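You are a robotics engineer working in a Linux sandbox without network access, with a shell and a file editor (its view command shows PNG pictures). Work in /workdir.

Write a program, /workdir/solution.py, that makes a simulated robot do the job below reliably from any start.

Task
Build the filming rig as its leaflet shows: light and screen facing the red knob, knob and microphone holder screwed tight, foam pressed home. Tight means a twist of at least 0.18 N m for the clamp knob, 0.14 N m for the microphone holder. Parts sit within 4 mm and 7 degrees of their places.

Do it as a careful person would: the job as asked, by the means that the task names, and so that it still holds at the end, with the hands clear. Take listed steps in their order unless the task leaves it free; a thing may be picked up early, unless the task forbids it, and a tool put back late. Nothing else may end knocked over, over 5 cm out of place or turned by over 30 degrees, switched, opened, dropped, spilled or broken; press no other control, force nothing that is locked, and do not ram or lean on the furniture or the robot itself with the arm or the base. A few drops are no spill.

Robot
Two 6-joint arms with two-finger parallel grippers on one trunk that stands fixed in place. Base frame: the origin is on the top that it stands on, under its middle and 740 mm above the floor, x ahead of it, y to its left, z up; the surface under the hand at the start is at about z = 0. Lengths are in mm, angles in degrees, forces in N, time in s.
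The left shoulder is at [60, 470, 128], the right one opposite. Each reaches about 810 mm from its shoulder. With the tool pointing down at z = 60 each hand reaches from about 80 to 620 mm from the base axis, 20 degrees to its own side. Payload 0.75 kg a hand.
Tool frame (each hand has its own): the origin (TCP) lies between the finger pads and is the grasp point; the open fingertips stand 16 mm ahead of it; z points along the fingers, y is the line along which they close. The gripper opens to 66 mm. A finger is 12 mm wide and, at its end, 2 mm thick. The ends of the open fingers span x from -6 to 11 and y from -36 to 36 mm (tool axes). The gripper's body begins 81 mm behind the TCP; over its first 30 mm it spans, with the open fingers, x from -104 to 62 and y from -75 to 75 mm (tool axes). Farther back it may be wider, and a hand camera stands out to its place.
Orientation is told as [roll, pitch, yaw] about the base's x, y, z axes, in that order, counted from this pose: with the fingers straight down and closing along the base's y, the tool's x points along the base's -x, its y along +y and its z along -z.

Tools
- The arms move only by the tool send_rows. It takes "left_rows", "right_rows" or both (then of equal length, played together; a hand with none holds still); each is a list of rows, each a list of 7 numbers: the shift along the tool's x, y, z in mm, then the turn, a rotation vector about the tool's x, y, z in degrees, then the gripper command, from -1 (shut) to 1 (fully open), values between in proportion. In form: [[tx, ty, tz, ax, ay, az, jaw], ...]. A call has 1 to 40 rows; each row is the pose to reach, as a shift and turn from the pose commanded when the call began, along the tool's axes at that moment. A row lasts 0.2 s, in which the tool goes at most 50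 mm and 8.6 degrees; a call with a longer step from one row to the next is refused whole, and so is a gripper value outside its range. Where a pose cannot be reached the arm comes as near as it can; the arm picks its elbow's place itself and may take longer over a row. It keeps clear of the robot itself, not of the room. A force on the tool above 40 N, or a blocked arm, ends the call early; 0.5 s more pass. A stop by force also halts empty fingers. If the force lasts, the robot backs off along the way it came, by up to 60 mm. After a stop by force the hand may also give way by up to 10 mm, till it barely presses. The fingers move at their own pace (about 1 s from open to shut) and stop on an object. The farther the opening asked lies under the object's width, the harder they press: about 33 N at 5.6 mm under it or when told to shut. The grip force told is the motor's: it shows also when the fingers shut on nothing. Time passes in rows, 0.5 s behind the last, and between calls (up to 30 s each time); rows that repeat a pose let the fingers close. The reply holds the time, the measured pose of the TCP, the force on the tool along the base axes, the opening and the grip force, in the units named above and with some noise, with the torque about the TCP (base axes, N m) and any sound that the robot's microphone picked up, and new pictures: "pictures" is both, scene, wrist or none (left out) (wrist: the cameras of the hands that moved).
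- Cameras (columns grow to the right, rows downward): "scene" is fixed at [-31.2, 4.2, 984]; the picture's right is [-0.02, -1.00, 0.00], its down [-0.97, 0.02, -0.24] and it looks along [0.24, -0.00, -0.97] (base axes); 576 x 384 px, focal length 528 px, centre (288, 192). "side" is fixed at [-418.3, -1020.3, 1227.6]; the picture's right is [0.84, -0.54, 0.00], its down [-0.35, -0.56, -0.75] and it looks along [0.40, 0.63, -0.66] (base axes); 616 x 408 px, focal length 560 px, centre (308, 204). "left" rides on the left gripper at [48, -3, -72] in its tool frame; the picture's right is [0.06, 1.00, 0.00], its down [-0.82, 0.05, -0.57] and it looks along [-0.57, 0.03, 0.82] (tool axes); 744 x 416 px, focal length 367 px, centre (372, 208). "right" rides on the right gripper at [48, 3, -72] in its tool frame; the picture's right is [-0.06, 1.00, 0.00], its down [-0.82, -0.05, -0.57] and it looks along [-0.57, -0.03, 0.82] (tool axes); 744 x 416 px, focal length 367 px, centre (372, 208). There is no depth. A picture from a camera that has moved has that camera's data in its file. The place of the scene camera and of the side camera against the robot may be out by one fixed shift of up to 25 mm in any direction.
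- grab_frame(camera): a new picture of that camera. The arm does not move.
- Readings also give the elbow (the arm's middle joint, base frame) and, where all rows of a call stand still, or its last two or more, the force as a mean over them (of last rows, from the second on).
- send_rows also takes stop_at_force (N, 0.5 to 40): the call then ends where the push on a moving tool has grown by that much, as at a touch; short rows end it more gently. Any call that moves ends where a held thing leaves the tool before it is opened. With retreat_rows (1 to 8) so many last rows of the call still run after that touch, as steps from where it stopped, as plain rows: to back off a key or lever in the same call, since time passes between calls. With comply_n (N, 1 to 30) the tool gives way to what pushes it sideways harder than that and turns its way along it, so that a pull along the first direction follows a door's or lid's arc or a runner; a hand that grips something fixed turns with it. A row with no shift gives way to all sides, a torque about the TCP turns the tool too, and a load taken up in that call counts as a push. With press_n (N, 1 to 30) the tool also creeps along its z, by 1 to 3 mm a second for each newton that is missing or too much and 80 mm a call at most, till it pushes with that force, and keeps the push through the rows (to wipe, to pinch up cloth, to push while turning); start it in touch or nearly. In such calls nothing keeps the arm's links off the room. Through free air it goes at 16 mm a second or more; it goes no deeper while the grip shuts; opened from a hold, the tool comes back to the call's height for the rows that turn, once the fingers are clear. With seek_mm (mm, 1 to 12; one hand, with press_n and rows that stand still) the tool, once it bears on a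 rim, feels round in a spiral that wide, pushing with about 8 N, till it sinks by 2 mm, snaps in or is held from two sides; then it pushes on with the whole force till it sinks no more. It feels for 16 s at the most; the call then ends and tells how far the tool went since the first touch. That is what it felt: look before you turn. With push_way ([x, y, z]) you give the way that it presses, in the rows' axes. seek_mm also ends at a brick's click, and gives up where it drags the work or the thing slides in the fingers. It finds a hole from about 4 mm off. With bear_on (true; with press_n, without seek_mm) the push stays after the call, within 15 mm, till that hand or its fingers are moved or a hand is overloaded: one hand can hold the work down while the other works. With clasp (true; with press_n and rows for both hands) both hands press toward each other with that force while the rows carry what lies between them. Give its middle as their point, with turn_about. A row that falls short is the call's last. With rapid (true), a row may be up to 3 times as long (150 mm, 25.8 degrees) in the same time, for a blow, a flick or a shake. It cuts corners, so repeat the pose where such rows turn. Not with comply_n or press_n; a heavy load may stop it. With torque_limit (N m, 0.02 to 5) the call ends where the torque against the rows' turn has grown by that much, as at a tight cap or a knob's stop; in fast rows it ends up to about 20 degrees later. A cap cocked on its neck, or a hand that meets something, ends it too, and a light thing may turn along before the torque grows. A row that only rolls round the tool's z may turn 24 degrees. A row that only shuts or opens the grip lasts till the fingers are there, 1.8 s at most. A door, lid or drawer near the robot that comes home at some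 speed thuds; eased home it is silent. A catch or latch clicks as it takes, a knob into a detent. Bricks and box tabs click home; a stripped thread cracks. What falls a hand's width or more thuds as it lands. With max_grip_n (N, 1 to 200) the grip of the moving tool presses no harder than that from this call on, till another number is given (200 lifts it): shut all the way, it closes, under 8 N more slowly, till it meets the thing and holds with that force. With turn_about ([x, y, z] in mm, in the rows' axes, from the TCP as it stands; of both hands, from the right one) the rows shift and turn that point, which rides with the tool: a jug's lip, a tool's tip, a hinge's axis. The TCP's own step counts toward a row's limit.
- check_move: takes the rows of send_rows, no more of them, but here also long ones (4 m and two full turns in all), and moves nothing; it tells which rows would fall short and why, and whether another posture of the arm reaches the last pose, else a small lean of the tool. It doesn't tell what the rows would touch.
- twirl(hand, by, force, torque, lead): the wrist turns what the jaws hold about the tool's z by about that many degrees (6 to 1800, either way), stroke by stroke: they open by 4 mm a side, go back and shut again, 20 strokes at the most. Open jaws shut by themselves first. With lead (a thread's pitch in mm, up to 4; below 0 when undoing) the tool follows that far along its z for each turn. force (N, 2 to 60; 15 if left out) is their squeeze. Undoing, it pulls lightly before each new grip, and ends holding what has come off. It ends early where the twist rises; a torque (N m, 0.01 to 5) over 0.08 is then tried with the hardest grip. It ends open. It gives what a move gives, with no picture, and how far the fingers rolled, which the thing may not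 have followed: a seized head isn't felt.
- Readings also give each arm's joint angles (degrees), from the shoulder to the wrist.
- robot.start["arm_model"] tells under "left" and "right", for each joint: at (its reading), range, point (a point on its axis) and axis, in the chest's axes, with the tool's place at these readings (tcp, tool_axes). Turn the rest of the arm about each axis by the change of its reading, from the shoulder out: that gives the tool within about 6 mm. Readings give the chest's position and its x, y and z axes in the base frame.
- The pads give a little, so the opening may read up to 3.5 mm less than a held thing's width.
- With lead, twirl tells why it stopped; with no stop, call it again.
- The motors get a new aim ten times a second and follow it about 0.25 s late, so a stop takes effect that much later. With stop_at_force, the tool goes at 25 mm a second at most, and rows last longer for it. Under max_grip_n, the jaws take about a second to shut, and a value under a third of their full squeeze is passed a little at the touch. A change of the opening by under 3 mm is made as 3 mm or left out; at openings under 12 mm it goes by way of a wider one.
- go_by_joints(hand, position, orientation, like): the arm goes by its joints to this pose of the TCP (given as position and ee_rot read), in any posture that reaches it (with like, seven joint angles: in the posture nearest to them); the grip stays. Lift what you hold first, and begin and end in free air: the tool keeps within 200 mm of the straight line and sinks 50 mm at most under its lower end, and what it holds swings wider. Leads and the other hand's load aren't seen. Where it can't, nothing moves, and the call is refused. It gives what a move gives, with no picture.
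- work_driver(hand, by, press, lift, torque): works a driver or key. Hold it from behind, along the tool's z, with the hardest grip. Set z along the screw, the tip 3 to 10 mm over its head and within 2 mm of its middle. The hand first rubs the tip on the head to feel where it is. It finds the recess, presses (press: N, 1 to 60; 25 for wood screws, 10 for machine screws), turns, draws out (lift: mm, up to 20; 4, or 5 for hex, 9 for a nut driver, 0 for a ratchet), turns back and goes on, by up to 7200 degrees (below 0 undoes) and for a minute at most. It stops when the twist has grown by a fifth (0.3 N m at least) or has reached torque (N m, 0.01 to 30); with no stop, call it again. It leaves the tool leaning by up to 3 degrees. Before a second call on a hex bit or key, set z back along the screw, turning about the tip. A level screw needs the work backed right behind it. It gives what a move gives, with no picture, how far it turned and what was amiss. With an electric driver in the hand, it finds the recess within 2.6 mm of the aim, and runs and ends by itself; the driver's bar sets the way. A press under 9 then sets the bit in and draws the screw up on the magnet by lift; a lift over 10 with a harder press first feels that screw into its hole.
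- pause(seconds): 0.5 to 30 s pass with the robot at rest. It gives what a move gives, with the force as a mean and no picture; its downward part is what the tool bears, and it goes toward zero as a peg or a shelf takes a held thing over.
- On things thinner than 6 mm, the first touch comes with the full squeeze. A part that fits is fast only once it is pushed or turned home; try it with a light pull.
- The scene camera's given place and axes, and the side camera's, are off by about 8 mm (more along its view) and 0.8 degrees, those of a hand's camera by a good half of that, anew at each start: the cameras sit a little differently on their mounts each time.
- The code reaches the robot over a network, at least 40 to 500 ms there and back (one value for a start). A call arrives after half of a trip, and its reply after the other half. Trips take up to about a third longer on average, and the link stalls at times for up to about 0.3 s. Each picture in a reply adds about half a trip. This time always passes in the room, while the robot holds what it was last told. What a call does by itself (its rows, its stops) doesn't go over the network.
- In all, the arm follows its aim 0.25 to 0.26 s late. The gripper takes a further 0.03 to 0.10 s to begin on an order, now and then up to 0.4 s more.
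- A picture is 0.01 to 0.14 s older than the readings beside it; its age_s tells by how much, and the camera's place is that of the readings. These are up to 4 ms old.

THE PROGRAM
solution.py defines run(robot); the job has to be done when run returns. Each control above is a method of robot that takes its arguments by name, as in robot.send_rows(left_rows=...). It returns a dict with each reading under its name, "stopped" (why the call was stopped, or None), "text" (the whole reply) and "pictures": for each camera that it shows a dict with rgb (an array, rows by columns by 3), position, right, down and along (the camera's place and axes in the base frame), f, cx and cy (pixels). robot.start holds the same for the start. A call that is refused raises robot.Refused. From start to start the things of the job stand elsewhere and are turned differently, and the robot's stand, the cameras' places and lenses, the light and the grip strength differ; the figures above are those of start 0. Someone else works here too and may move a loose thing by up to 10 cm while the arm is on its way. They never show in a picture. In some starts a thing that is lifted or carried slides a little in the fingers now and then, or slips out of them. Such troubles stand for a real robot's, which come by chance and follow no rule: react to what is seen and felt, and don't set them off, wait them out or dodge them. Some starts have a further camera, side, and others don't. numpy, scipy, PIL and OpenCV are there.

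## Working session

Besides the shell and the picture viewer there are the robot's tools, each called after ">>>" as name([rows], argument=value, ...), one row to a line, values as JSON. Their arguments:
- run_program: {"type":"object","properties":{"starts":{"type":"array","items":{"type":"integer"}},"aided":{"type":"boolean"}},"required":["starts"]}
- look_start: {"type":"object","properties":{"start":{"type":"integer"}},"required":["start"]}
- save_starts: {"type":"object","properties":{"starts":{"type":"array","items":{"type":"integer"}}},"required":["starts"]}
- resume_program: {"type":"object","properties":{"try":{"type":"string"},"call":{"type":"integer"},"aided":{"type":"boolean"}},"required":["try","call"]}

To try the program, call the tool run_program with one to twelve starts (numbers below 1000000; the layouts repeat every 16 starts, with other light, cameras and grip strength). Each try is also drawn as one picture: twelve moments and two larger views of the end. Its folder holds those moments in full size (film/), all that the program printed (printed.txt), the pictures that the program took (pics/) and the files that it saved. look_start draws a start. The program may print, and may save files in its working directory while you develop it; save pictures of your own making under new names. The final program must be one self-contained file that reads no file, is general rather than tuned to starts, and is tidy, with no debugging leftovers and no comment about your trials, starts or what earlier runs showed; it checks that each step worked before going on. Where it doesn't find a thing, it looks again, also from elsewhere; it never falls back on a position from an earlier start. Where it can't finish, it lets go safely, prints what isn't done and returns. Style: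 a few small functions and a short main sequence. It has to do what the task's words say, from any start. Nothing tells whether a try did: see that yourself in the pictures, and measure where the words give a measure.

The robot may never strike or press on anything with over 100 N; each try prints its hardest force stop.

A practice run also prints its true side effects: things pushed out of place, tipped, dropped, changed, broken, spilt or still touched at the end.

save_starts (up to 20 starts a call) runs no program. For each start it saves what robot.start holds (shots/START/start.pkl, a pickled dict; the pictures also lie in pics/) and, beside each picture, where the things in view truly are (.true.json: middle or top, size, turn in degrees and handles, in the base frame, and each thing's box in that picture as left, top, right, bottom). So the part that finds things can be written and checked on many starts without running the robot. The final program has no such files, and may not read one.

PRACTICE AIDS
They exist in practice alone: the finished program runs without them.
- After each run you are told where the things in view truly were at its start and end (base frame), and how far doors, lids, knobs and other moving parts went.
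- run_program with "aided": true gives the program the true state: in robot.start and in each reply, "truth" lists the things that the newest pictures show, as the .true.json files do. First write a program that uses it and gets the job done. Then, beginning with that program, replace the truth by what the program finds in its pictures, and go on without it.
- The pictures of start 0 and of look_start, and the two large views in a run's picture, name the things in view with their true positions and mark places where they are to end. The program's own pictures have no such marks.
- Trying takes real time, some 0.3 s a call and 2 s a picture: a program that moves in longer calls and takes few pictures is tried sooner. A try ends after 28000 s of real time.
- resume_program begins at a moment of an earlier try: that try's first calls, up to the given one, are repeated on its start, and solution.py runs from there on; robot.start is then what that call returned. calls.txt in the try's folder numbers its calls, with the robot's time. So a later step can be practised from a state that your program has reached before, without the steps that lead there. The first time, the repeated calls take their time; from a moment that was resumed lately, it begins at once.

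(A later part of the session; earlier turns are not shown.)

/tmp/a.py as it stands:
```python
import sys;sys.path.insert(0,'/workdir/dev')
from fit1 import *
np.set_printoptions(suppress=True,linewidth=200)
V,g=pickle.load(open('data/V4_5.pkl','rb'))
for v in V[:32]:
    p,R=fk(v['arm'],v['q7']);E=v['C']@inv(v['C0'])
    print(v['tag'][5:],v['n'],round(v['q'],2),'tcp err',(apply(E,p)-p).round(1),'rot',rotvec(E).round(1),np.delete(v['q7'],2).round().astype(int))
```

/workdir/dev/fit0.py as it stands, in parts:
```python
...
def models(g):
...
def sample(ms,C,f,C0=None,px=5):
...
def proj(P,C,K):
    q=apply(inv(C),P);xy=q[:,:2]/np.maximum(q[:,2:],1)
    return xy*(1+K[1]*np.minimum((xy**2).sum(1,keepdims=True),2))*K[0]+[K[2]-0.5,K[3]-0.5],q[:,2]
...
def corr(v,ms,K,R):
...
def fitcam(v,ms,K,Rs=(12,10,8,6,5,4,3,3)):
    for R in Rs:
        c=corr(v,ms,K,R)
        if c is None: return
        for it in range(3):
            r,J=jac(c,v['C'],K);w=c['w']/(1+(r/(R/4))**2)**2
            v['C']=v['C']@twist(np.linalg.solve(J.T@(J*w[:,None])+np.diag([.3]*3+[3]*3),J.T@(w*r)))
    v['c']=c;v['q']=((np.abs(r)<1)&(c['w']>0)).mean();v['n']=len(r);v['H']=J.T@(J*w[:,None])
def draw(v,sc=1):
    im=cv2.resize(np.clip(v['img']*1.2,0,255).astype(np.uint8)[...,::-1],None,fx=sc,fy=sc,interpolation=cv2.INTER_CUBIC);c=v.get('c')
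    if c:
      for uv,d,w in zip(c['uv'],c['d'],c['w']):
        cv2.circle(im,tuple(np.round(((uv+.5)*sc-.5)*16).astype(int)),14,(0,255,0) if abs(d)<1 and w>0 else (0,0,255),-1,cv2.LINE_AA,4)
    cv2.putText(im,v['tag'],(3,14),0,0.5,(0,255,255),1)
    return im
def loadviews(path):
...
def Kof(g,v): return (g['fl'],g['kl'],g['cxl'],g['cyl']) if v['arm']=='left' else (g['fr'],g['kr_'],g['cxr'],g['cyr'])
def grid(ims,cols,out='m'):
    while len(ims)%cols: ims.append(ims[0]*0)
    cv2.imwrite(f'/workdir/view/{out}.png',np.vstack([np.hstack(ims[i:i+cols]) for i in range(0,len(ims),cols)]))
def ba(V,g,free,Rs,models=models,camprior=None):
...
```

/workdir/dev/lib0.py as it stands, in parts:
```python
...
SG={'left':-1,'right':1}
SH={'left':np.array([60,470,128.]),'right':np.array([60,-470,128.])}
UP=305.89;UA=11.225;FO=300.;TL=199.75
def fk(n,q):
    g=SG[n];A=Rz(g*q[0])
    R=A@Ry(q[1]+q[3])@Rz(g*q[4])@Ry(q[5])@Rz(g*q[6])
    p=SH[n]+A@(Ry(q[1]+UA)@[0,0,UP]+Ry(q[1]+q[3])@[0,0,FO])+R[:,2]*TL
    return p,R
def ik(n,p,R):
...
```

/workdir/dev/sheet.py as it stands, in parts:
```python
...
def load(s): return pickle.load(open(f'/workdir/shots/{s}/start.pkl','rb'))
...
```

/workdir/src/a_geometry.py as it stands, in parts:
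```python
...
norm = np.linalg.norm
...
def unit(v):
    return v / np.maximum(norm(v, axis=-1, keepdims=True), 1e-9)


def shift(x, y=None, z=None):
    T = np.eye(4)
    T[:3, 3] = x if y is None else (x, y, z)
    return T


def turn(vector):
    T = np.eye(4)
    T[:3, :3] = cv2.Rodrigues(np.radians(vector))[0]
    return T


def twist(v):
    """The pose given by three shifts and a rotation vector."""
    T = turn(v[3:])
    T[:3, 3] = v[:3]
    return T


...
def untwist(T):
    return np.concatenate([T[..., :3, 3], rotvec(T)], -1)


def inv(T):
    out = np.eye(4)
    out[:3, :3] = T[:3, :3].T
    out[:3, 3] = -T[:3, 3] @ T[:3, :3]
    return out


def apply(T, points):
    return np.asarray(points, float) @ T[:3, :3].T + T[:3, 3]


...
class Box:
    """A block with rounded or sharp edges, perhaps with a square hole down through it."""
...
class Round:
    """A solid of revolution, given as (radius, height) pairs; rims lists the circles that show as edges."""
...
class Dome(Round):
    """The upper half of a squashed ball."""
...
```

```bash
cd /workdir; cat > dev/kin.py <<'E'
import sys;sys.path.insert(0,'/workdir/dev')
from fit1 import *
from lib0 import SG,SH,UP,UA,FO,TL
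from scipy.optimize import least_squares
np.set_printoptions(suppress=True,linewidth=200)
def pose(p,R): T=np.eye(4);T[:3,:3]=R;T[:3,3]=p;return T
def chain(n,q,P):
    g=SG[n];q=np.delete(q,2)*[g,1,1,g,1,g]
    def run(q):
        T=shift(SH[n])@twist(P['base']);F=[]
        T=T@turn(Z*q[0]);F.append((T,Z))
        T=T@turn(X*P['skew'][0])@turn(Y*q[1]);F.append((T,Y))
        T=T@shift(apply(turn(Y*UA),Z*(UP+P['len'][0])))@turn(np.array([P['skew'][1],0,P['skew'][2]]))@turn(Y*q[2]);F.append((T,Y))
        T=T@shift(Z*(FO+P['len'][1]))@turn(Z*q[3]);F.append((T,Z))
        T=T@turn(Y*q[4]);F.append((T,Y))
        T=T@turn(X*P['skew'][3])@turn(Z*q[5]);F.append((T,Z))
        return T@shift(Z*TL),F
    T,F=run(q)
    o=[f[0][:3,3] for f in F];ms=[(0.8,0.3*o[1]+0.7*o[2],1),(0.7,0.4*o[2]+0.6*o[3],2),(0.8,0.55*o[4]+0.45*T[:3,3],5)]
    tau=np.array([sum(np.cross(c-o[i],-Z*m*9.81e-3)@(F[i][0][:3,:3]@F[i][1]) for m,c,k in ms if k>=i) for i in range(6)])
    r=np.radians(q)
    return run(q+P['off']+P['sag']*tau+P['sin']*np.sin(r)+P['cos']*np.cos(r)+P['gain']*r)[0]
SZ=dict(base=6,off=6,sag=6,len=2,eye=6,sin=6,cos=6,gain=6,skew=4)
SD=dict(base=[1,1,1,.2,.2,.4],off=[3]*6,sag=[.5,.5,.5,2,2,2],len=[2,2],eye=[4,4,4,.6,.6,.6],sin=[.5]*6,cos=[.5]*6,gain=[.5]*6,skew=[.5]*4)
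if __name__=='__main__':
 for s in (5,7,11):
  V,g=pickle.load(open(f'data/V4_{s}.pkl','rb'))
  for n in SG:
    W=[v for v in V if v['arm']==n and 'back' not in v['tag']]
    M=[inv(pose(*fk(n,v['q7'])))@v['C0'] for v in W];M0=M[0]@twist(np.mean([untwist(inv(M[0])@m) for m in M],0))
    for v in W:
        T=v['C0']@inv(M0);v['qq']=ik(n,T[:3,3],T[:3,:3]);v['L']=np.linalg.cholesky(np.linalg.inv(np.linalg.inv(v['H'])*2+np.diag([.2]*3+[.06]*3)**2)).T
    for keys in (('base','off','eye'),('base','off','eye','sag'),('base','off','eye','sag','len'),('base','off','eye','sag','gain'),('base','off','eye','sag','skew'),('base','off','eye','sag','sin','cos')):
        def un(x):
            P={k:np.zeros(m) for k,m in SZ.items()};i=0
            for k in keys: P[k]=x[i:i+SZ[k]]*SD[k];i+=SZ[k]
            return P
        def f(x):
            P=un(x);return np.r_[np.concatenate([v['L']@untwist(inv(v['C'])@chain(n,v['qq'],P)@M0@twist(P['eye'])) for v in W]),x]
        r=least_squares(f,np.zeros(sum(SZ[k] for k in keys)),loss='soft_l1',f_scale=2,max_nfev=12);P=un(r.x)
        e=[]
        for v in W:
            C=chain(n,v['qq'],P)@M0@twist(P['eye']);c=v['c']['P'].mean(0);e.append(apply(C@inv(v['C']),c)-c)
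        print(s,n,keys[3:],'cost %.0f'%r.cost,'med err',np.median(norm(e,axis=1)).round(2),*([f'{k}{P[k].round(2)}' for k in (keys if len(keys)==4 else keys[4:])]))
E
python3 dev/kin.py
```

```text
5 left () cost 93 med err 0.33
5 left ('sag',) cost 92 med err 0.34 base[-1.33  0.06 -0.31  0.02 -0.18 -0.01] off[-0.56  0.09  0.76  0.83 -1.45  1.12] eye[-2.9  -4.06 -0.37  0.11 -0.05  0.08] sag[-0.02 -0.   -0.14  0.19  0.13  0.  ]
5 left ('sag', 'len') cost 91 med err 0.35 len[ 0.44 -0.15]
5 left ('sag', 'gain') cost 90 med err 0.34 gain[ 0.13  0.34 -0.03 -0.1  -0.1   0.02]
5 left ('sag', 'skew') cost 91 med err 0.36 skew[ 0.01  0.02 -0.09  0.04]
5 left ('sag', 'sin', 'cos') cost 90 med err 0.34 sin[ 0.25  0.2   0.05 -0.07  0.04  0.06] cos[ 0.05 -0.14  0.04 -0.07  0.11  0.  ]
5 right () cost 58 med err 0.28
5 right ('sag',) cost 76 med err 0.34 base[ 0.01 -0.25 -0.03  0.02  0.04 -0.03] off[-1.45 -1.05  0.3   3.6   1.22 -2.73] eye[-1.16  3.76  1.5  -0.08  0.03 -0.09] sag[-0.    0.07 -0.02  0.5   0.22  0.  ]
5 right ('sag', 'len') cost 72 med err 0.39 len[-0.31 -0.4 ]
5 right ('sag', 'gain') cost 74 med err 0.36 gain[ 0.04  0.05 -0.03 -0.03  0.03 -0.01]
5 right ('sag', 'skew') cost 76 med err 0.4 skew[ 0.08 -0.03 -0.01 -0.06]
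5 right ('sag', 'sin', 'cos') cost 73 med err 0.35 sin[-0.    0.04  0.01 -0.03  0.03 -0.03] cos[-0.09 -0.04  0.05  0.09 -0.   -0.02]
7 left () cost 159 med err 0.58
7 left ('sag',) cost 157 med err 0.57 base[-4.11 -0.35 -0.41  0.09  0.11 -0.  ] off[-0.22 -0.39  0.63 -0.33 -1.74 -0.77] eye[-3.37  2.92 -9.32 -0.04 -0.33 -0.19] sag[-0.03  0.01 -0.17  0.31  0.41  0.  ]
7 left ('sag', 'len') cost 159 med err 0.65 len[0.15 1.08]
7 left ('sag', 'gain') cost 151 med err 0.58 gain[ 0.29  0.1   0.19  0.24  0.09 -0.01]
7 left ('sag', 'skew') cost 155 med err 0.56 skew[-0.07 -0.07 -0.09 -0.09]
7 left ('sag', 'sin', 'cos') cost 149 med err 0.63 sin[ 0.34  0.23 -0.14  0.18 -0.11 -0.01] cos[ 0.19  0.01 -0.28 -0.19 -0.13  0.05]
7 right () cost 76 med err 0.73
7 right ('sag',) cost 29 med err 0.28 base[ 0.78  1.2  -1.69  0.04 -0.17 -0.  ] off[-0.08  0.06 -0.02 -0.78  1.   -0.64] eye[  0.84   0.38 -12.61  -0.08   0.22   0.1 ] sag[0.04 0.01 0.01 0.02 0.02 0.  ]
7 right ('sag', 'len') cost 25 med err 0.27 len[1.   0.49]
7 right ('sag', 'gain') cost 26 med err 0.29 gain[ 0.04  0.06  0.18 -0.21  0.12 -0.  ]
7 right ('sag', 'skew') cost 51 med err 0.45 skew[-0.07 -0.06  0.03 -0.  ]
7 right ('sag', 'sin', 'cos') cost 25 med err 0.31 sin[-0.02 -0.   -0.08 -0.04  0.1   0.02] cos[ 0.03  0.02 -0.23 -0.04 -0.1  -0.08]
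11 left () cost 54 med err 0.34
11 left ('sag',) cost 52 med err 0.34 base[ 4.45  2.69 -0.86 -0.01  0.02 -0.01] off[-0.34 -0.07 -0.43 -0.33  0.34 -1.14] eye[ 0.85  1.79  0.74 -0.02  0.09 -0.01] sag[-0.01  0.    0.06  0.11  0.3   0.  ]
11 left ('sag', 'len') cost 51 med err 0.38 len[0.67 0.04]
11 left ('sag', 'gain') cost 50 med err 0.38 gain[ 0.14  0.03  0.07 -0.08 -0.02 -0.  ]
11 left ('sag', 'skew') cost 49 med err 0.43 skew[-0.16  0.01 -0.   -0.2 ]
11 left ('sag', 'sin', 'cos') cost 49 med err 0.37 sin[-0.04  0.12  0.1   0.06  0.36  0.02] cos[ 0.19 -0.06 -0.04  0.15  0.14 -0.01]
11 right () cost 107 med err 0.35
11 right ('sag',) cost 127 med err 0.49 base[-1.22 -0.71 -0.37  0.09  0.01 -0.02] off[-1.02 -0.5   0.46  3.34 -0.31  1.27] eye[ 2.36 -1.02 -2.95 -0.14 -0.21 -0.14] sag[-0.    0.03 -0.11  0.62  0.2   0.  ]
11 right ('sag', 'len') cost 120 med err 0.46 len[-1.45 -0.37]
11 right ('sag', 'gain') cost 120 med err 0.42 gain[ 0.28 -0.04 -0.02 -0.04 -0.03  0.06]
11 right ('sag', 'skew') cost 122 med err 0.55 skew[ 0.21 -0.07 -0.05 -0.12]
11 right ('sag', 'sin', 'cos') cost 118 med err 0.4 sin[ 0.23  0.    0.02 -0.04 -0.    0.11] cos[-0.23  0.08  0.03  0.06  0.04  0.05]
```

```bash
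cd /workdir
cat > dev/fing.py <<'E'
import sys;sys.path.insert(0,'/workdir/dev')
from kin import *
import fit0
def mount(n): return shift(48,-3 if n=='left' else 3,-72)@pose([0,0,0],Rotation.from_euler('xyz',[-35.1,0,86.56 if n=='left' else 93.44],degrees=True).as_matrix())
class Wire:
    def __init__(s,ls): s.ls=ls;s.middle=np.zeros(3)
    def edges(s,eye,step):
        for a,b,n in s.ls:
            yield a+np.outer((np.arange(n)+.5)/n,b-a),np.tile(unit(b-a),(n,1)),np.zeros((n,3))
    def hides(s,p,e,k): return np.zeros(len(p),bool)
if __name__=='__main__':
    C=mount('left')
    def ray(u): return C[:3,:3]@[(u[0]-371.5)/366.7,(u[1]-207.5)/366.7,1]
    for sg,a,b in ((-1,[(251,125),(256,161),(155,415),(0,179),(45,228)],[(322,129),(323,165),(259,415),(45,219),(205,238)]),(1,[(529,141),(518,176),(611,415),(743,199),(743,232)],[(461,137),(454,172),(510,415),(743,238),(630,258)])):
        o1=C[:3,3]-sg*33.05*Y;o2=C[:3,3]-sg*16.45*Y
        for i in (0,1):
            t=np.linalg.lstsq(np.c_[ray(a[i]),-ray(b[i])],o2-o1,rcond=None)[0];print(sg,i,(o1+t[0]*ray(a[i])).round(1))
        for i,j in ((2,1),(3,0),(4,0)):
            nn=np.cross(ray(a[i]),ray(a[j]));t=(o1-o2)@nn/(ray(b[i])@nn);print(sg,i,(o2+t*ray(b[i])).round(1))
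    V,g=pickle.load(open('data/V4_7.pkl','rb'))
    ba([v for v in V if 'back' not in v['tag']],g,['fl','fr','cxl','cyl','cxr','cyr','kl','kr_'],(3,2.5))
E
python3 dev/fing.py
```

```text
-1 0 [12.8  3.9  9.5]
-1 1 [3.4 4.  9.2]
-1 2 [-15.6  -1.3 -42.3]
-1 3 [ 26.1 -15.2 -45.1]
-1 4 [ 22.6  -2.3 -42.7]
1 0 [12.6  4.2  9.7]
1 1 [2.8 4.3 9.7]
1 2 [-10.9   6.1 -43.4]
1 3 [ 28.8  15.2 -46.6]
1 4 [ 28.8   2.8 -50. ]
3 med 0.165; 2.5 med 0.165; 
fl=367.16(0.70) fr=366.89(0.40) cxl=372.38(0.28) cyl=208.03(0.53) cxr=372.00(0.25) cyr=208.26(0.39) kl=0.0019(0.00) kr_=-0.0005(0.00)
```

```bash
cd /workdir; cat > dev/fing2.py <<'E'
import sys;sys.path.insert(0,'/workdir/dev')
from fing import *
SD['base']=[3,3,2,.1,.1,.1];SD['eye']=[5,5,10,.5,.5,.5];SD['sag']=[.01,.1,.1,.5,.5,.01]
EY={}
for s in (5,7,11):
  V,g=pickle.load(open(f'data/V4_{s}.pkl','rb'))
  for n in SG:
    W=[v for v in V if v['arm']==n and 'back' not in v['tag']]
    M=[inv(pose(*fk(n,v['q7'])))@v['C0'] for v in W];M0=M[0]@twist(np.mean([untwist(inv(M[0])@m) for m in M],0))
    for v in W:
        T=v['C0']@inv(M0);v['qq']=ik(n,T[:3,3],T[:3,:3]);v['L']=np.linalg.cholesky(np.linalg.inv(np.linalg.inv(v['H'])*2+np.diag([.2]*3+[.06]*3)**2)).T
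    keys=('base','off','eye','sag')
    def un(x):
        P={k:np.zeros(m) for k,m in SZ.items()};i=0
        for k in keys: P[k]=x[i:i+SZ[k]]*SD[k];i+=SZ[k]
        return P
    w=np.ones(len(W));x=np.zeros(24)
    def f(x):
        P=un(x);return np.r_[np.concatenate([wi*v['L']@untwist(inv(v['C'])@chain(n,v['qq'],P)@mount(n)@twist(P['eye'])) for v,wi in zip(W,w)]),x]
    for it in range(3):
        r=least_squares(f,x,method='lm',max_nfev=100);x=r.x;e=norm(r.fun[:-24].reshape(-1,6),axis=1)/w;w=1/(1+(e/4)**2)
    P=un(x);EY[s,n]=mount(n)@twist(P['eye']);print(s,n,*[f'{k}{P[k].round(2)}' for k in keys[1:]],np.median(e).round(2),'rep',untwist(inv(mount(n))@M0).round(1)[:3])
pickle.dump(EY,open('data/EY.pkl','wb'))
E
python3 dev/fing2.py
cat > dev/fing3.py <<'E'
import sys;sys.path.insert(0,'/workdir/dev')
from fing import *
EY=pickle.load(open('data/EY.pkl','rb'))
F0=dict(ax=5.5,az=16,bx=-4.5,bz=16,tw=1.,iy=0,cx=-18,cy=0,dx=21,dy=16)
g={k+s:v for k,v in F0.items() for s in 'mp'}
def fm(g,gap):
    out=[]
    for s,sg in(('m',-1),('p',1)):
        a={k:g[k+s] for k in F0};P=lambda x,y,z:np.array([x,sg*(y+gap/2),z])
        A,A2,B,C,D=P(a['ax'],a['iy'],a['az']),P(a['ax'],a['tw'],a['az']),P(a['bx'],a['iy'],a['bz']),P(a['cx'],a['cy'],-36),P(a['dx'],a['dy'],-36)
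        out.append(Wire([(A,B,8),(B,C,30),(A2,A2+(D-A2)*.8,24)]))
    return [(out,np.eye(4))]
V=[];K=(366.7,0,372,208)
for s in (5,7,11):
    for n,lg in zip(('left','right'),pickle.load(open(f'runs/004_start{s}/log.pkl','rb'))):
        for t,p,R,o in [l for l in lg if l[0].startswith('jaw')][:3]:
            V.append(dict(tag=f'{s}{n}{t}',key=(s,n),img=o['pictures'][n]['rgb'].astype(np.float32),C=EY[s,n].copy(),gap=o[n+'_finger_gap'],mask=np.zeros((416,744),np.uint8)))
keys=list(EY);gk=list(g);x=np.zeros(len(gk)+6*len(keys));sd=np.r_[[5]*len(gk),[.3,.3,.5,.1,.1,1]*len(keys)]
def un(x):
    y=x*sd;return {k:g[k]+y[i] for i,k in enumerate(gk)},{k:twist(y[len(gk)+6*i:][:6])@EY[k] for i,k in enumerate(keys)}
for R in (25,20,15,10,6,4,3):
    gg,E=un(x)
    for v in V: v['C']=E[v['key']];v['c']=corr(v,fm(gg,v['gap']),K,R)
    def f(x):
        gg,E=un(x);return np.r_[np.concatenate([(v['c']['tg']-(proj(sample(fm(gg,v['gap']),E[v['key']],K[0])[0][v['c']['ok']],E[v['key']],K)[0]*v['c']['n']).sum(1))*v['c']['w']/(1+(v['c']['d']/(R/3))**2) for v in V]),x]
    r=least_squares(f,x,max_nfev=3);x=r.x;print(R,np.median(np.abs(r.fun)).round(3))
gg,E=un(x);print({k:round(float(v),2) for k,v in gg.items()});print((x*sd)[len(gk):].reshape(-1,6).round(2))
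grid([draw(V[i]) for i in (0,5,10,17)],2)
E
python3 dev/fing3.py
```

```text
5 left off[-0.53  0.05  0.34  0.86 -1.44  1.14] eye[-2.82 -2.81  1.14  0.04  0.    0.07] sag[ 0.    0.   -0.04  0.1   0.02  0.  ] 1.16 rep [0.2 1.3 1.7]
5 right off[-1.32 -0.39 -0.36  3.54  1.35 -2.58] eye[-0.65  3.45  1.39 -0.05  0.03 -0.06] sag[0.   0.03 0.01 0.02 0.04 0.  ] 1.37 rep [ 0.4 -1.4  1. ]
7 left off[-0.17  0.07 -0.19 -0.33 -1.76 -0.77] eye[-3.13  5.   -8.95 -0.07 -0.29 -0.19] sag[-0.    0.01 -0.01  0.01 -0.06  0.  ] 1.91 rep [0.3 1.1 1.7]
7 right off[-0.08 -0.03  0.05 -0.8   1.02 -0.66] eye[  1.28  -0.77 -10.89  -0.11   0.22   0.12] sag[ 0.    0.01 -0.01 -0.06 -0.04  0.  ] 1.29 rep [ 0.4 -1.4  1.9]
11 left off[-0.31 -0.09 -0.23 -0.34  0.3  -1.16] eye[ 1.24  3.05  2.56 -0.06  0.09  0.01] sag[-0.    0.01  0.03  0.12  0.26  0.  ] 1.44 rep [0.3 1.3 1.6]
11 right off[-1.38  0.09 -0.19  3.28 -0.32  0.94] eye[ 2.31 -1.61 -3.02 -0.21 -0.18 -0.12] sag[-0.   -0.01 -0.03 -0.09 -0.01  0.  ] 1.72 rep [ 0.3 -1.4  1. ]
25 1.498
20 1.083
15 0.582
10 0.275
6 0.184
4 0.13
3 0.109
{'axm': 8.69, 'axp': 8.49, 'azm': 15.54, 'azp': 15.17, 'bxm': -1.21, 'bxp': 0.41, 'bzm': 15.66, 'bzp': 15.25, 'twm': 1.46, 'twp': 2.29, 'iym': -0.08, 'iyp': -0.1, 'cxm': -18.65, 'cxp': -30.6, 'cym': 4.52, 'cyp': 6.26, 'dxm': 19.14, 'dxp': 18.9, 'dym': 24.11, 'dyp': 24.52}
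[[ 0.07  0.22  0.07 -0.01  0.01  0.48]
 [-0.01 -0.04  0.11  0.06 -0.03  0.23]
 [ 0.05 -0.02 -0.23 -0.05 -0.03  0.04]
 [ 0.09 -0.24  0.09  0.05  0.02  0.39]
 [-0.   -0.07 -0.72 -0.08 -0.03  0.33]
 [-0.19  0.14  0.54  0.01  0.05  0.05]]
```

View /workdir/view/m.png

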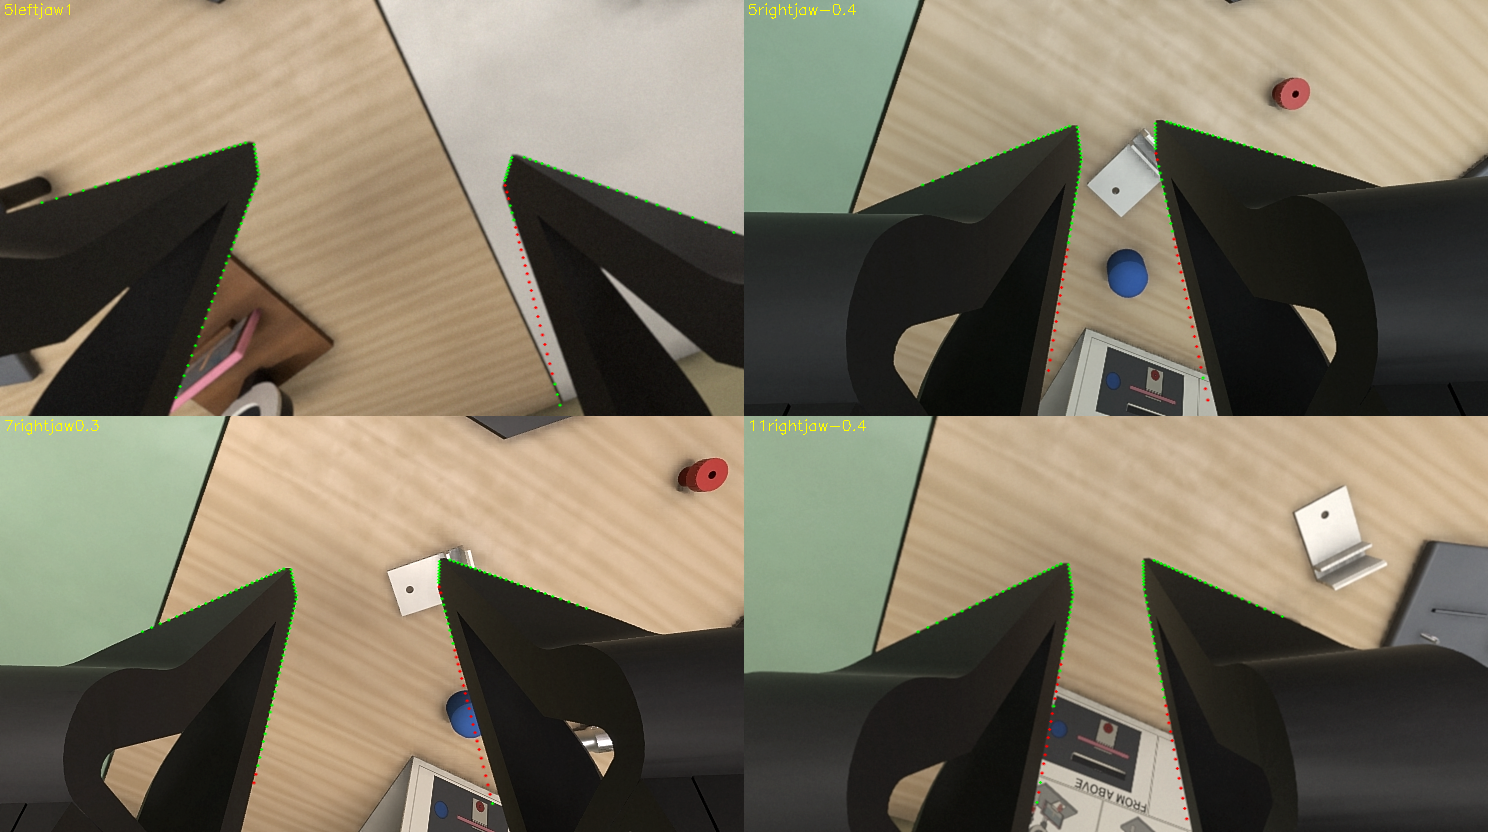

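```bash
cd /workdir; sed -i "s/^F0=.*/F0=dict(ax=8.6,az=15.5,bx=-1.2,bz=15.5,tw=1.8,iy=0,cx=-15,cy=6.5,dx=19,dy=24.3)/; s/for R in (25,20,15,10,6,4,3)/for R in (12,8,6,4,3)/" dev/fing3.py; python3 dev/fing3.py | tail -8
cat > dev/small.py <<'E'
import sys;sys.path.insert(0,'/workdir/dev')
from fing import *
import fit0
SD['base']=[3,3,2,.1,.1,.1];SD['eye']=[5,5,10,.3,.3,.3];SD['sag']=[.01,.05,.05,.2,.2,.01]
V0,g0=pickle.load(open('data/V3b.pkl','rb'))
g1=dict(G);g1.update({k:g0[k] for k in('Dx','Dy','Da')},br=3.5,bh=15.3)
for v in V0: fitcam(v,models(g1),Kof(g1,v),(4,3,2.5))
ba([v for v in V0 if v['q']>.55],g1,['Dx','Dy','Da'],(3,2.5))
V=loadviews('runs/003_start0/log.pkl')
for n in SG:
    W=[v for v in V0 if v['arm']==n and v['q']>.55]
    M=[inv(pose(*fk(n,v['q7'])))@v['C0'] for v in W];M0=M[0]@twist(np.mean([untwist(inv(M[0])@m) for m in M],0))
    for v in W:
        T=v['C0']@inv(M0);v['qq']=ik(n,T[:3,3],T[:3,:3]);v['L']=np.linalg.cholesky(np.linalg.inv(np.linalg.inv(v['H'])*2+np.diag([.2]*3+[.06]*3)**2)).T
    keys=('base','off','eye','sag')
    def un(x):
        P={k:np.zeros(m) for k,m in SZ.items()};i=0
        for k in keys: P[k]=x[i:i+SZ[k]]*SD[k];i+=SZ[k]
        return P
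    w=np.ones(len(W));x=np.zeros(24)
    def f(x):
        P=un(x);return np.r_[np.concatenate([wi*v['L']@untwist(inv(v['C'])@chain(n,v['qq'],P)@mount(n)@twist(P['eye'])) for v,wi in zip(W,w)]),x]
    for it in range(3):
        r=least_squares(f,x,method='lm',max_nfev=100);x=r.x;e=norm(r.fun[:-24].reshape(-1,6),axis=1)/w;w=1/(1+(e/4)**2)
    P=un(x);print(n,*[f'{k}{P[k].round(2)}' for k in keys],np.median(e))
    for v in V:
        if v['arm']==n: T=v['C0']@inv(M0);v['C']=chain(n,ik(n,T[:3,3],T[:3,:3]),P)@mount(n)@twist(P['eye'])
pickle.dump(V,open('data/V3c.pkl','wb'))
E
python3 dev/small.py
cat > dev/small2.py <<'E'
import sys;sys.path.insert(0,'/workdir/dev')
from fing import *
V=pickle.load(open('data/V3c.pkl','rb'))
def knob(g): return [([Round([(g['r0'],0),(g['r0'],g['z1'])],[(g['r0'],0)]),Round([(g['r1'],g['z1']),(g['r1'],g['z2'])],[(g['r1'],g['z1']),(g['r1'],g['z2']),(g['rh'],g['z2'])])],shift(g['x'],g['y'],0))]
def cover(g): return [([Round([(g['r'],0),(g['r'],g['z1'])],[(g['r'],0)]),Dome(g['r2'],g['z1'],g['z2'])],shift(g['x'],g['y'],0))]
def mic(g): return [([Round([(g['r0'],0),(g['r0'],g['z1'])],[(g['r0'],0)]),Round([(g['r1'],g['z1']),(g['r1'],g['z2'])]),Round([(g['r2'],g['z2']),(g['r2'],g['z3'])],[(g['r2'],g['z2'])]),Dome(g['r2'],g['z3'],g['z4'])],shift(g['x'],g['y'],0))]
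def holder(g): return [([Round([(g['r0'],0),(g['r0'],g['z1']),(g['r1'],g['z2']),(g['r1'],g['z3'])],[(g['r0'],0),(g['r1'],g['z2']),(g['r1'],g['z3']),(g['ri'],g['z3']),(g['rh'],0)])],shift(g['x'],g['y'],g['z'])@turn(Z*g['a'])@turn(Y*g['t'])@shift(0,0,-32))]
def cradle(g): return [([Box((-25,25),(g['y0'],g['y4']),(0,g['h'])),Box((-25,25),(g['y1'],g['y2']),(g['h'],g['h1'])),Box((-25,25),(g['y3'],g['y4']),(g['h'],g['h2'])),Round([(g['r'],0),(g['r'],g['h'])],[(g['r'],g['h'])])],shift(g['x'],g['y'],0)@turn(Z*g['a'])@shift(0,-21.5,0))]
ims=[]
for f,g in ((knob,dict(x=281,y=-249,r0=8.5,r1=13.3,z1=14,z2=26,rh=3)),(cover,dict(x=369,y=-291,r=21,r2=21,z1=26,z2=42)),(mic,dict(x=277,y=94,r0=9,r1=17,r2=13,z1=55,z2=58,z3=77,z4=89)),
   (holder,dict(x=147,y=-244,z=13.5,a=68,t=86,r0=11.5,r1=14.3,z1=39,z2=42,z3=64,ri=10,rh=3.5)),(cradle,dict(x=43,y=-121,a=-34,y0=-18,y1=42,y2=46,y3=56,y4=61,h=5,h1=19,h2=34,r=3.7))):
    W=[v for v in V if v['tag'].startswith(f.__name__) or (f==cradle and v['tag'] in('holder_120_-45','holder_120_0')) or (f==holder and v['tag']=='base_150_-25')]
    C=[v['C'] for v in W]
    for v in W: v['mask']=v['mask']
    ba(W,g,[k for k in g if k in 'xya'],(8,6,5),f,[300]*3+[3000]*3);ba(W,g,list(g),(6,5,4,3,3,2.5),f,[30]*3+[300]*3)
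    print([ (apply(v['C']@inv(c),[g['x'],g['y'],10])-[g['x'],g['y'],10]).round(1).tolist() for v,c in zip(W,C)])
    for v in (W[0],W[-1]) if f!=cradle and f!=holder else W[-3:]:
        u=np.clip(v['c']['uv'].mean(0),[110,100],[630,310])*2.2;ims.append(draw(v,2.2)[int(u[1])-215:int(u[1])+215,int(u[0])-235:int(u[0])+235])
grid(ims,4)
E
python3 dev/small2.py | grep -v med
```

```text
3 0.119
{'axm': 8.64, 'axp': 8.58, 'azm': 15.44, 'azp': 15.38, 'bxm': -2.9, 'bxp': -2.88, 'bzm': 15.3, 'bzp': 15.24, 'twm': 1.64, 'twp': 1.92, 'iym': -0.12, 'iyp': -0.08, 'cxm': -13.2, 'cxp': -15.38, 'cym': 6.47, 'cyp': 7.0, 'dxm': 19.0, 'dxp': 19.01, 'dym': 24.39, 'dyp': 24.33}
[[ 0.06  0.22  0.13 -0.01  0.02  0.42]
 [ 0.   -0.05  0.09  0.02 -0.03  0.12]
 [ 0.04  0.01 -0.15 -0.02 -0.03 -0.02]
 [ 0.1  -0.26  0.06  0.01  0.    0.32]
 [-0.04 -0.04 -0.58 -0.04 -0.01  0.26]
 [-0.16  0.12  0.45  0.03  0.05  0.01]]
3 med 0.295; 2.5 med 0.291; 
Dx=208.96(0.11) Dy=191.52(0.08) Da=-56.36(0.03)
left base[11.86  0.33 -0.59  0.03 -0.13 -0.  ] off[-0.15  0.29 -0.04  0.31  2.98  1.36] eye[-3.72  1.01  7.23  0.42 -0.14 -0.07] sag[-0.    0.   -0.   -0.12 -0.09  0.  ] 2.0244522403352545
right base[-0.49  1.34 -0.41 -0.01 -0.01 -0.  ] off[-0.03  0.2  -0.16 -0.87  0.64  1.05] eye[-1.93 -0.71  2.12  0.42 -0.01  0.01] sag[-0.   -0.01  0.    0.01  0.01  0.  ] 1.2473212399080866Traceback (most recent call last):
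  File "/workdir/dev/small2.py", line 15, in <module>
    ba(W,g,[k for k in g if k in 'xya'],(8,6,5),f,[300]*3+[3000]*3);ba(W,g,list(g),(6,5,4,3,3,2.5),f,[30]*3+[300]*3)
    ~~^^^^^^^^^^^^^^^^^^^^^^^^^^^^^^^^^^^^^^^^^^^^^^^^^^^^^^^^^^^^^
  File "/workdir/dev/fit0.py", line 118, in ba
    K=Kof(g,v);c=corr(v,ms,K,R);v['c']=c;r,J=jac(c,v['C'],K);r0=c['tg']-r;Jg=np.zeros((len(r),nf))
  File "/workdir/dev/fit0.py", line 109, in Kof
    def Kof(g,v): return (g['fl'],g['kl'],g['cxl'],g['cyl']) if v['arm']=='left' else (g['fr'],g['kr_'],g['cxr'],g['cyr'])
                                                                                       ~^^^^^^
KeyError: 'fr'
```

View /workdir/view/m.png

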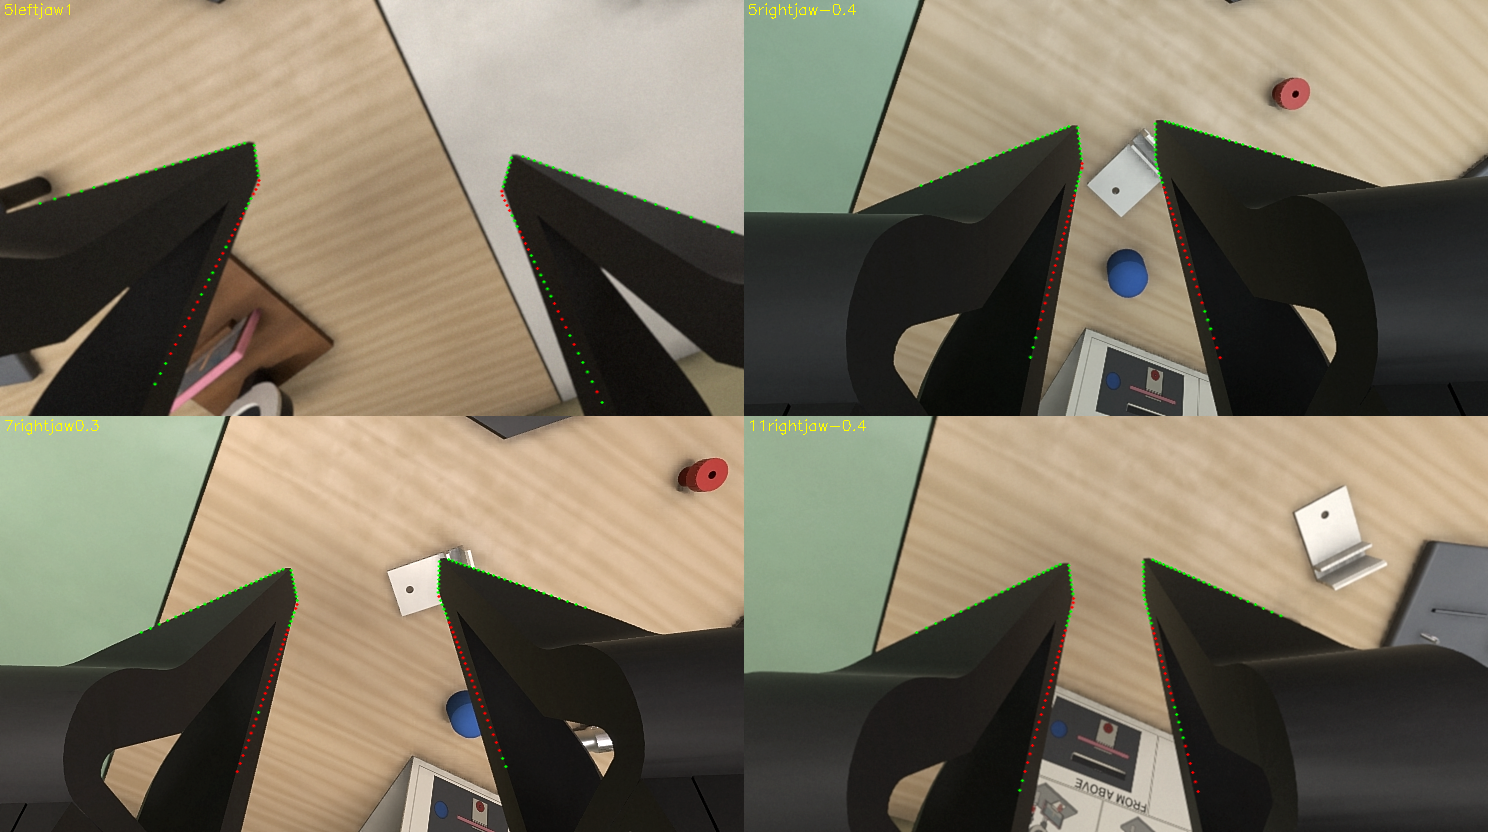

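```bash
cd /workdir; sed -i "s/^F0=.*/F0=dict(ax=8.6,az=15.5,bx=-1.6,bz=15.5,tw=1.8,iy=0,cx=-13,cy=3.,dx=19,dy=24.3)/; s/^grid.*/print([round((np.abs(v['c']['d'])<1).mean(),2).item() for v in V])/" dev/fing3.py; python3 dev/fing3.py | grep -v '^ \['|tail -3
sed -i "s/^def Kof(g,v): return/def Kof(g,v): return (366.7,0,372,208) if 'fl' not in g else/" dev/fit0.py; python3 dev/small2.py | grep -v med
```

```text
{'axm': 8.69, 'axp': 8.51, 'azm': 15.41, 'azp': 15.34, 'bxm': -1.21, 'bxp': -1.22, 'bzm': 15.52, 'bzp': 15.46, 'twm': 1.58, 'twp': 2.14, 'iym': -0.12, 'iyp': -0.07, 'cxm': -19.81, 'cxp': -19.86, 'cym': 5.1, 'cyp': 5.14, 'dxm': 19.03, 'dxp': 18.86, 'dym': 24.4, 'dyp': 24.7}
[[ 0.03  0.17  0.22 -0.07  0.01  0.41]
[1.0, 0.99, 0.99, 1.0, 1.0, 1.0, 1.0, 1.0, 0.99, 1.0, 1.0, 1.0, 0.98, 1.0, 0.99, 1.0, 0.99, 1.0]
x=280.21(0.04) y=-249.41(0.04)
x=280.14(0.09) y=-249.40(0.10) r0=8.78(0.07) r1=13.49(0.03) z1=15.12(0.12) z2=25.88(0.09) rh=3.05(0.06)
[[0.3, -0.5, 0.1], [0.3, 0.0, 0.2], [0.2, 0.2, 0.1], [-0.2, 0.2, 0.5], [-0.2, 0.3, 0.0], [-0.1, 0.1, 0.6], [-0.3, -0.3, 0.0]]
x=368.03(0.04) y=-292.17(0.04)
x=367.99(0.09) y=-292.13(0.10) r=20.86(0.04) r2=20.94(0.07) z1=25.46(0.36) z2=42.08(0.16)
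[[0.2, -0.4, 0.1], [0.2, 0.0, -0.0], [0.1, 0.2, 0.1], [-0.1, 0.0, 0.7], [-0.1, 0.3, 0.3], [-0.2, 0.1, 0.6], [-0.2, -0.0, 0.1]]
x=278.03(0.08) y=94.54(0.07)
x=278.63(0.17) y=94.92(0.15) r0=9.95(0.07) r1=17.00(0.06) r2=13.08(0.06) z1=57.41(0.55) z2=58.52(0.28) z3=76.70(0.62) z4=90.59(0.41)
[[-0.0, 0.2, 0.1], [0.3, -0.4, -0.3], [-0.0, 0.4, -0.1]]
x=146.60(0.04) y=-243.57(0.04) a=67.72(0.09)
x=146.24(0.11) y=-243.32(0.11) z=13.55(0.17) a=67.38(0.11) t=86.23(0.14) r0=11.72(0.05) r1=14.54(0.04) z1=38.82(0.47) z2=41.30(0.12) z3=64.19(0.10) ri=10.01(0.24) rh=4.16(0.28)
[[-0.1, 1.2, -0.6], [0.0, -0.0, -0.0], [0.2, -0.2, -0.2], [0.0, 0.3, 0.0], [-0.0, -0.1, 0.3], [-0.1, 0.0, 0.7], [-0.1, -0.2, -0.1]]
x=42.03(0.06) y=-119.62(0.08) a=-34.42(0.08)
x=41.73(0.17) y=-120.93(0.20) a=-34.22(0.09) y0=-16.07(0.15) y1=42.28(0.17) y2=45.90(0.23) y3=57.50(0.20) y4=61.73(0.21) h=5.46(0.06) h1=19.29(0.10) h2=33.97(0.10) r=3.56(0.10)
[[0.3, -0.1, -0.3], [0.1, -0.1, -0.4], [0.1, -0.2, -0.2], [-0.2, -0.0, -0.8]]
```

View /workdir/view/m.png

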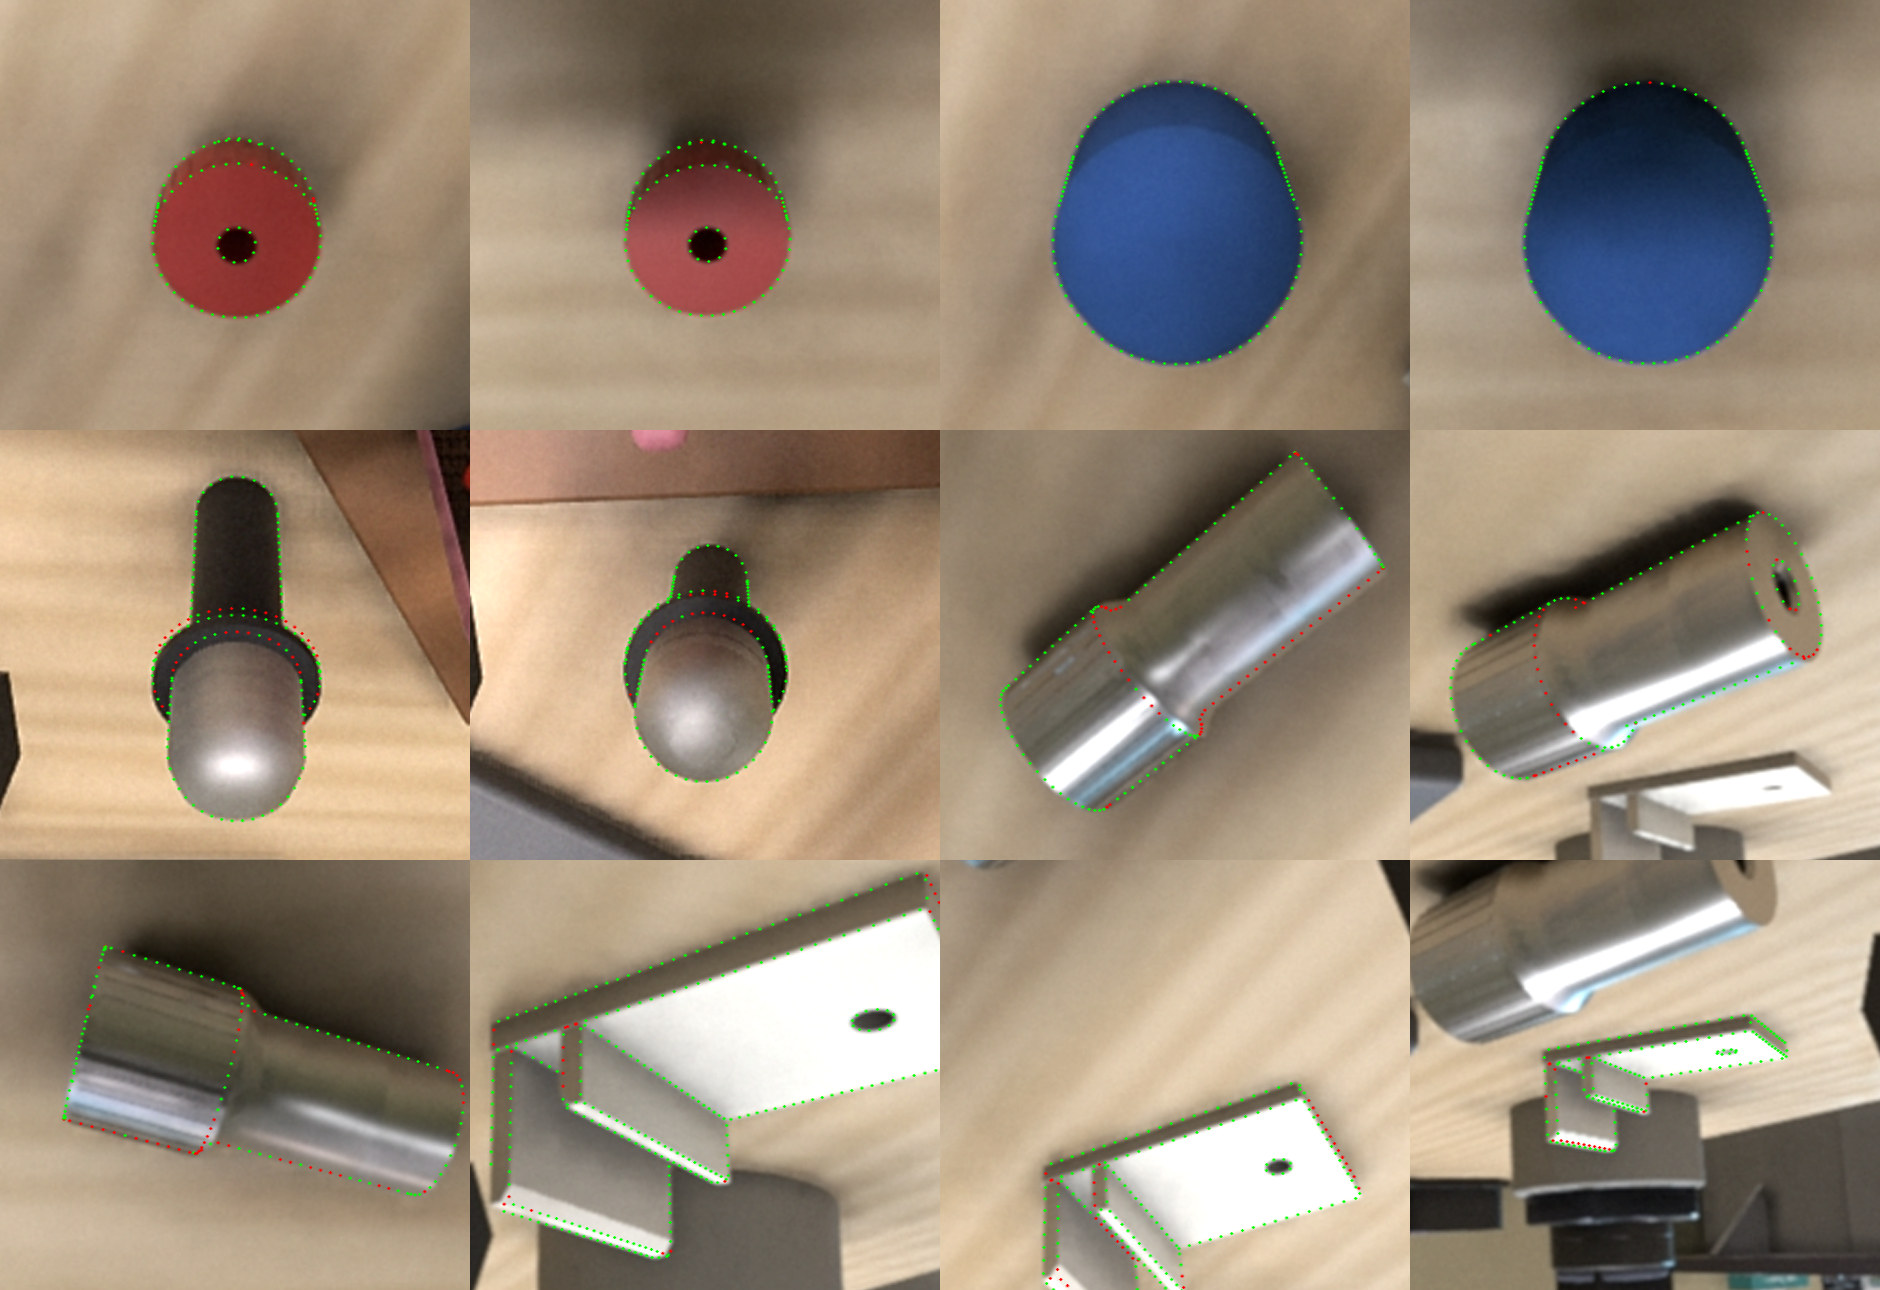

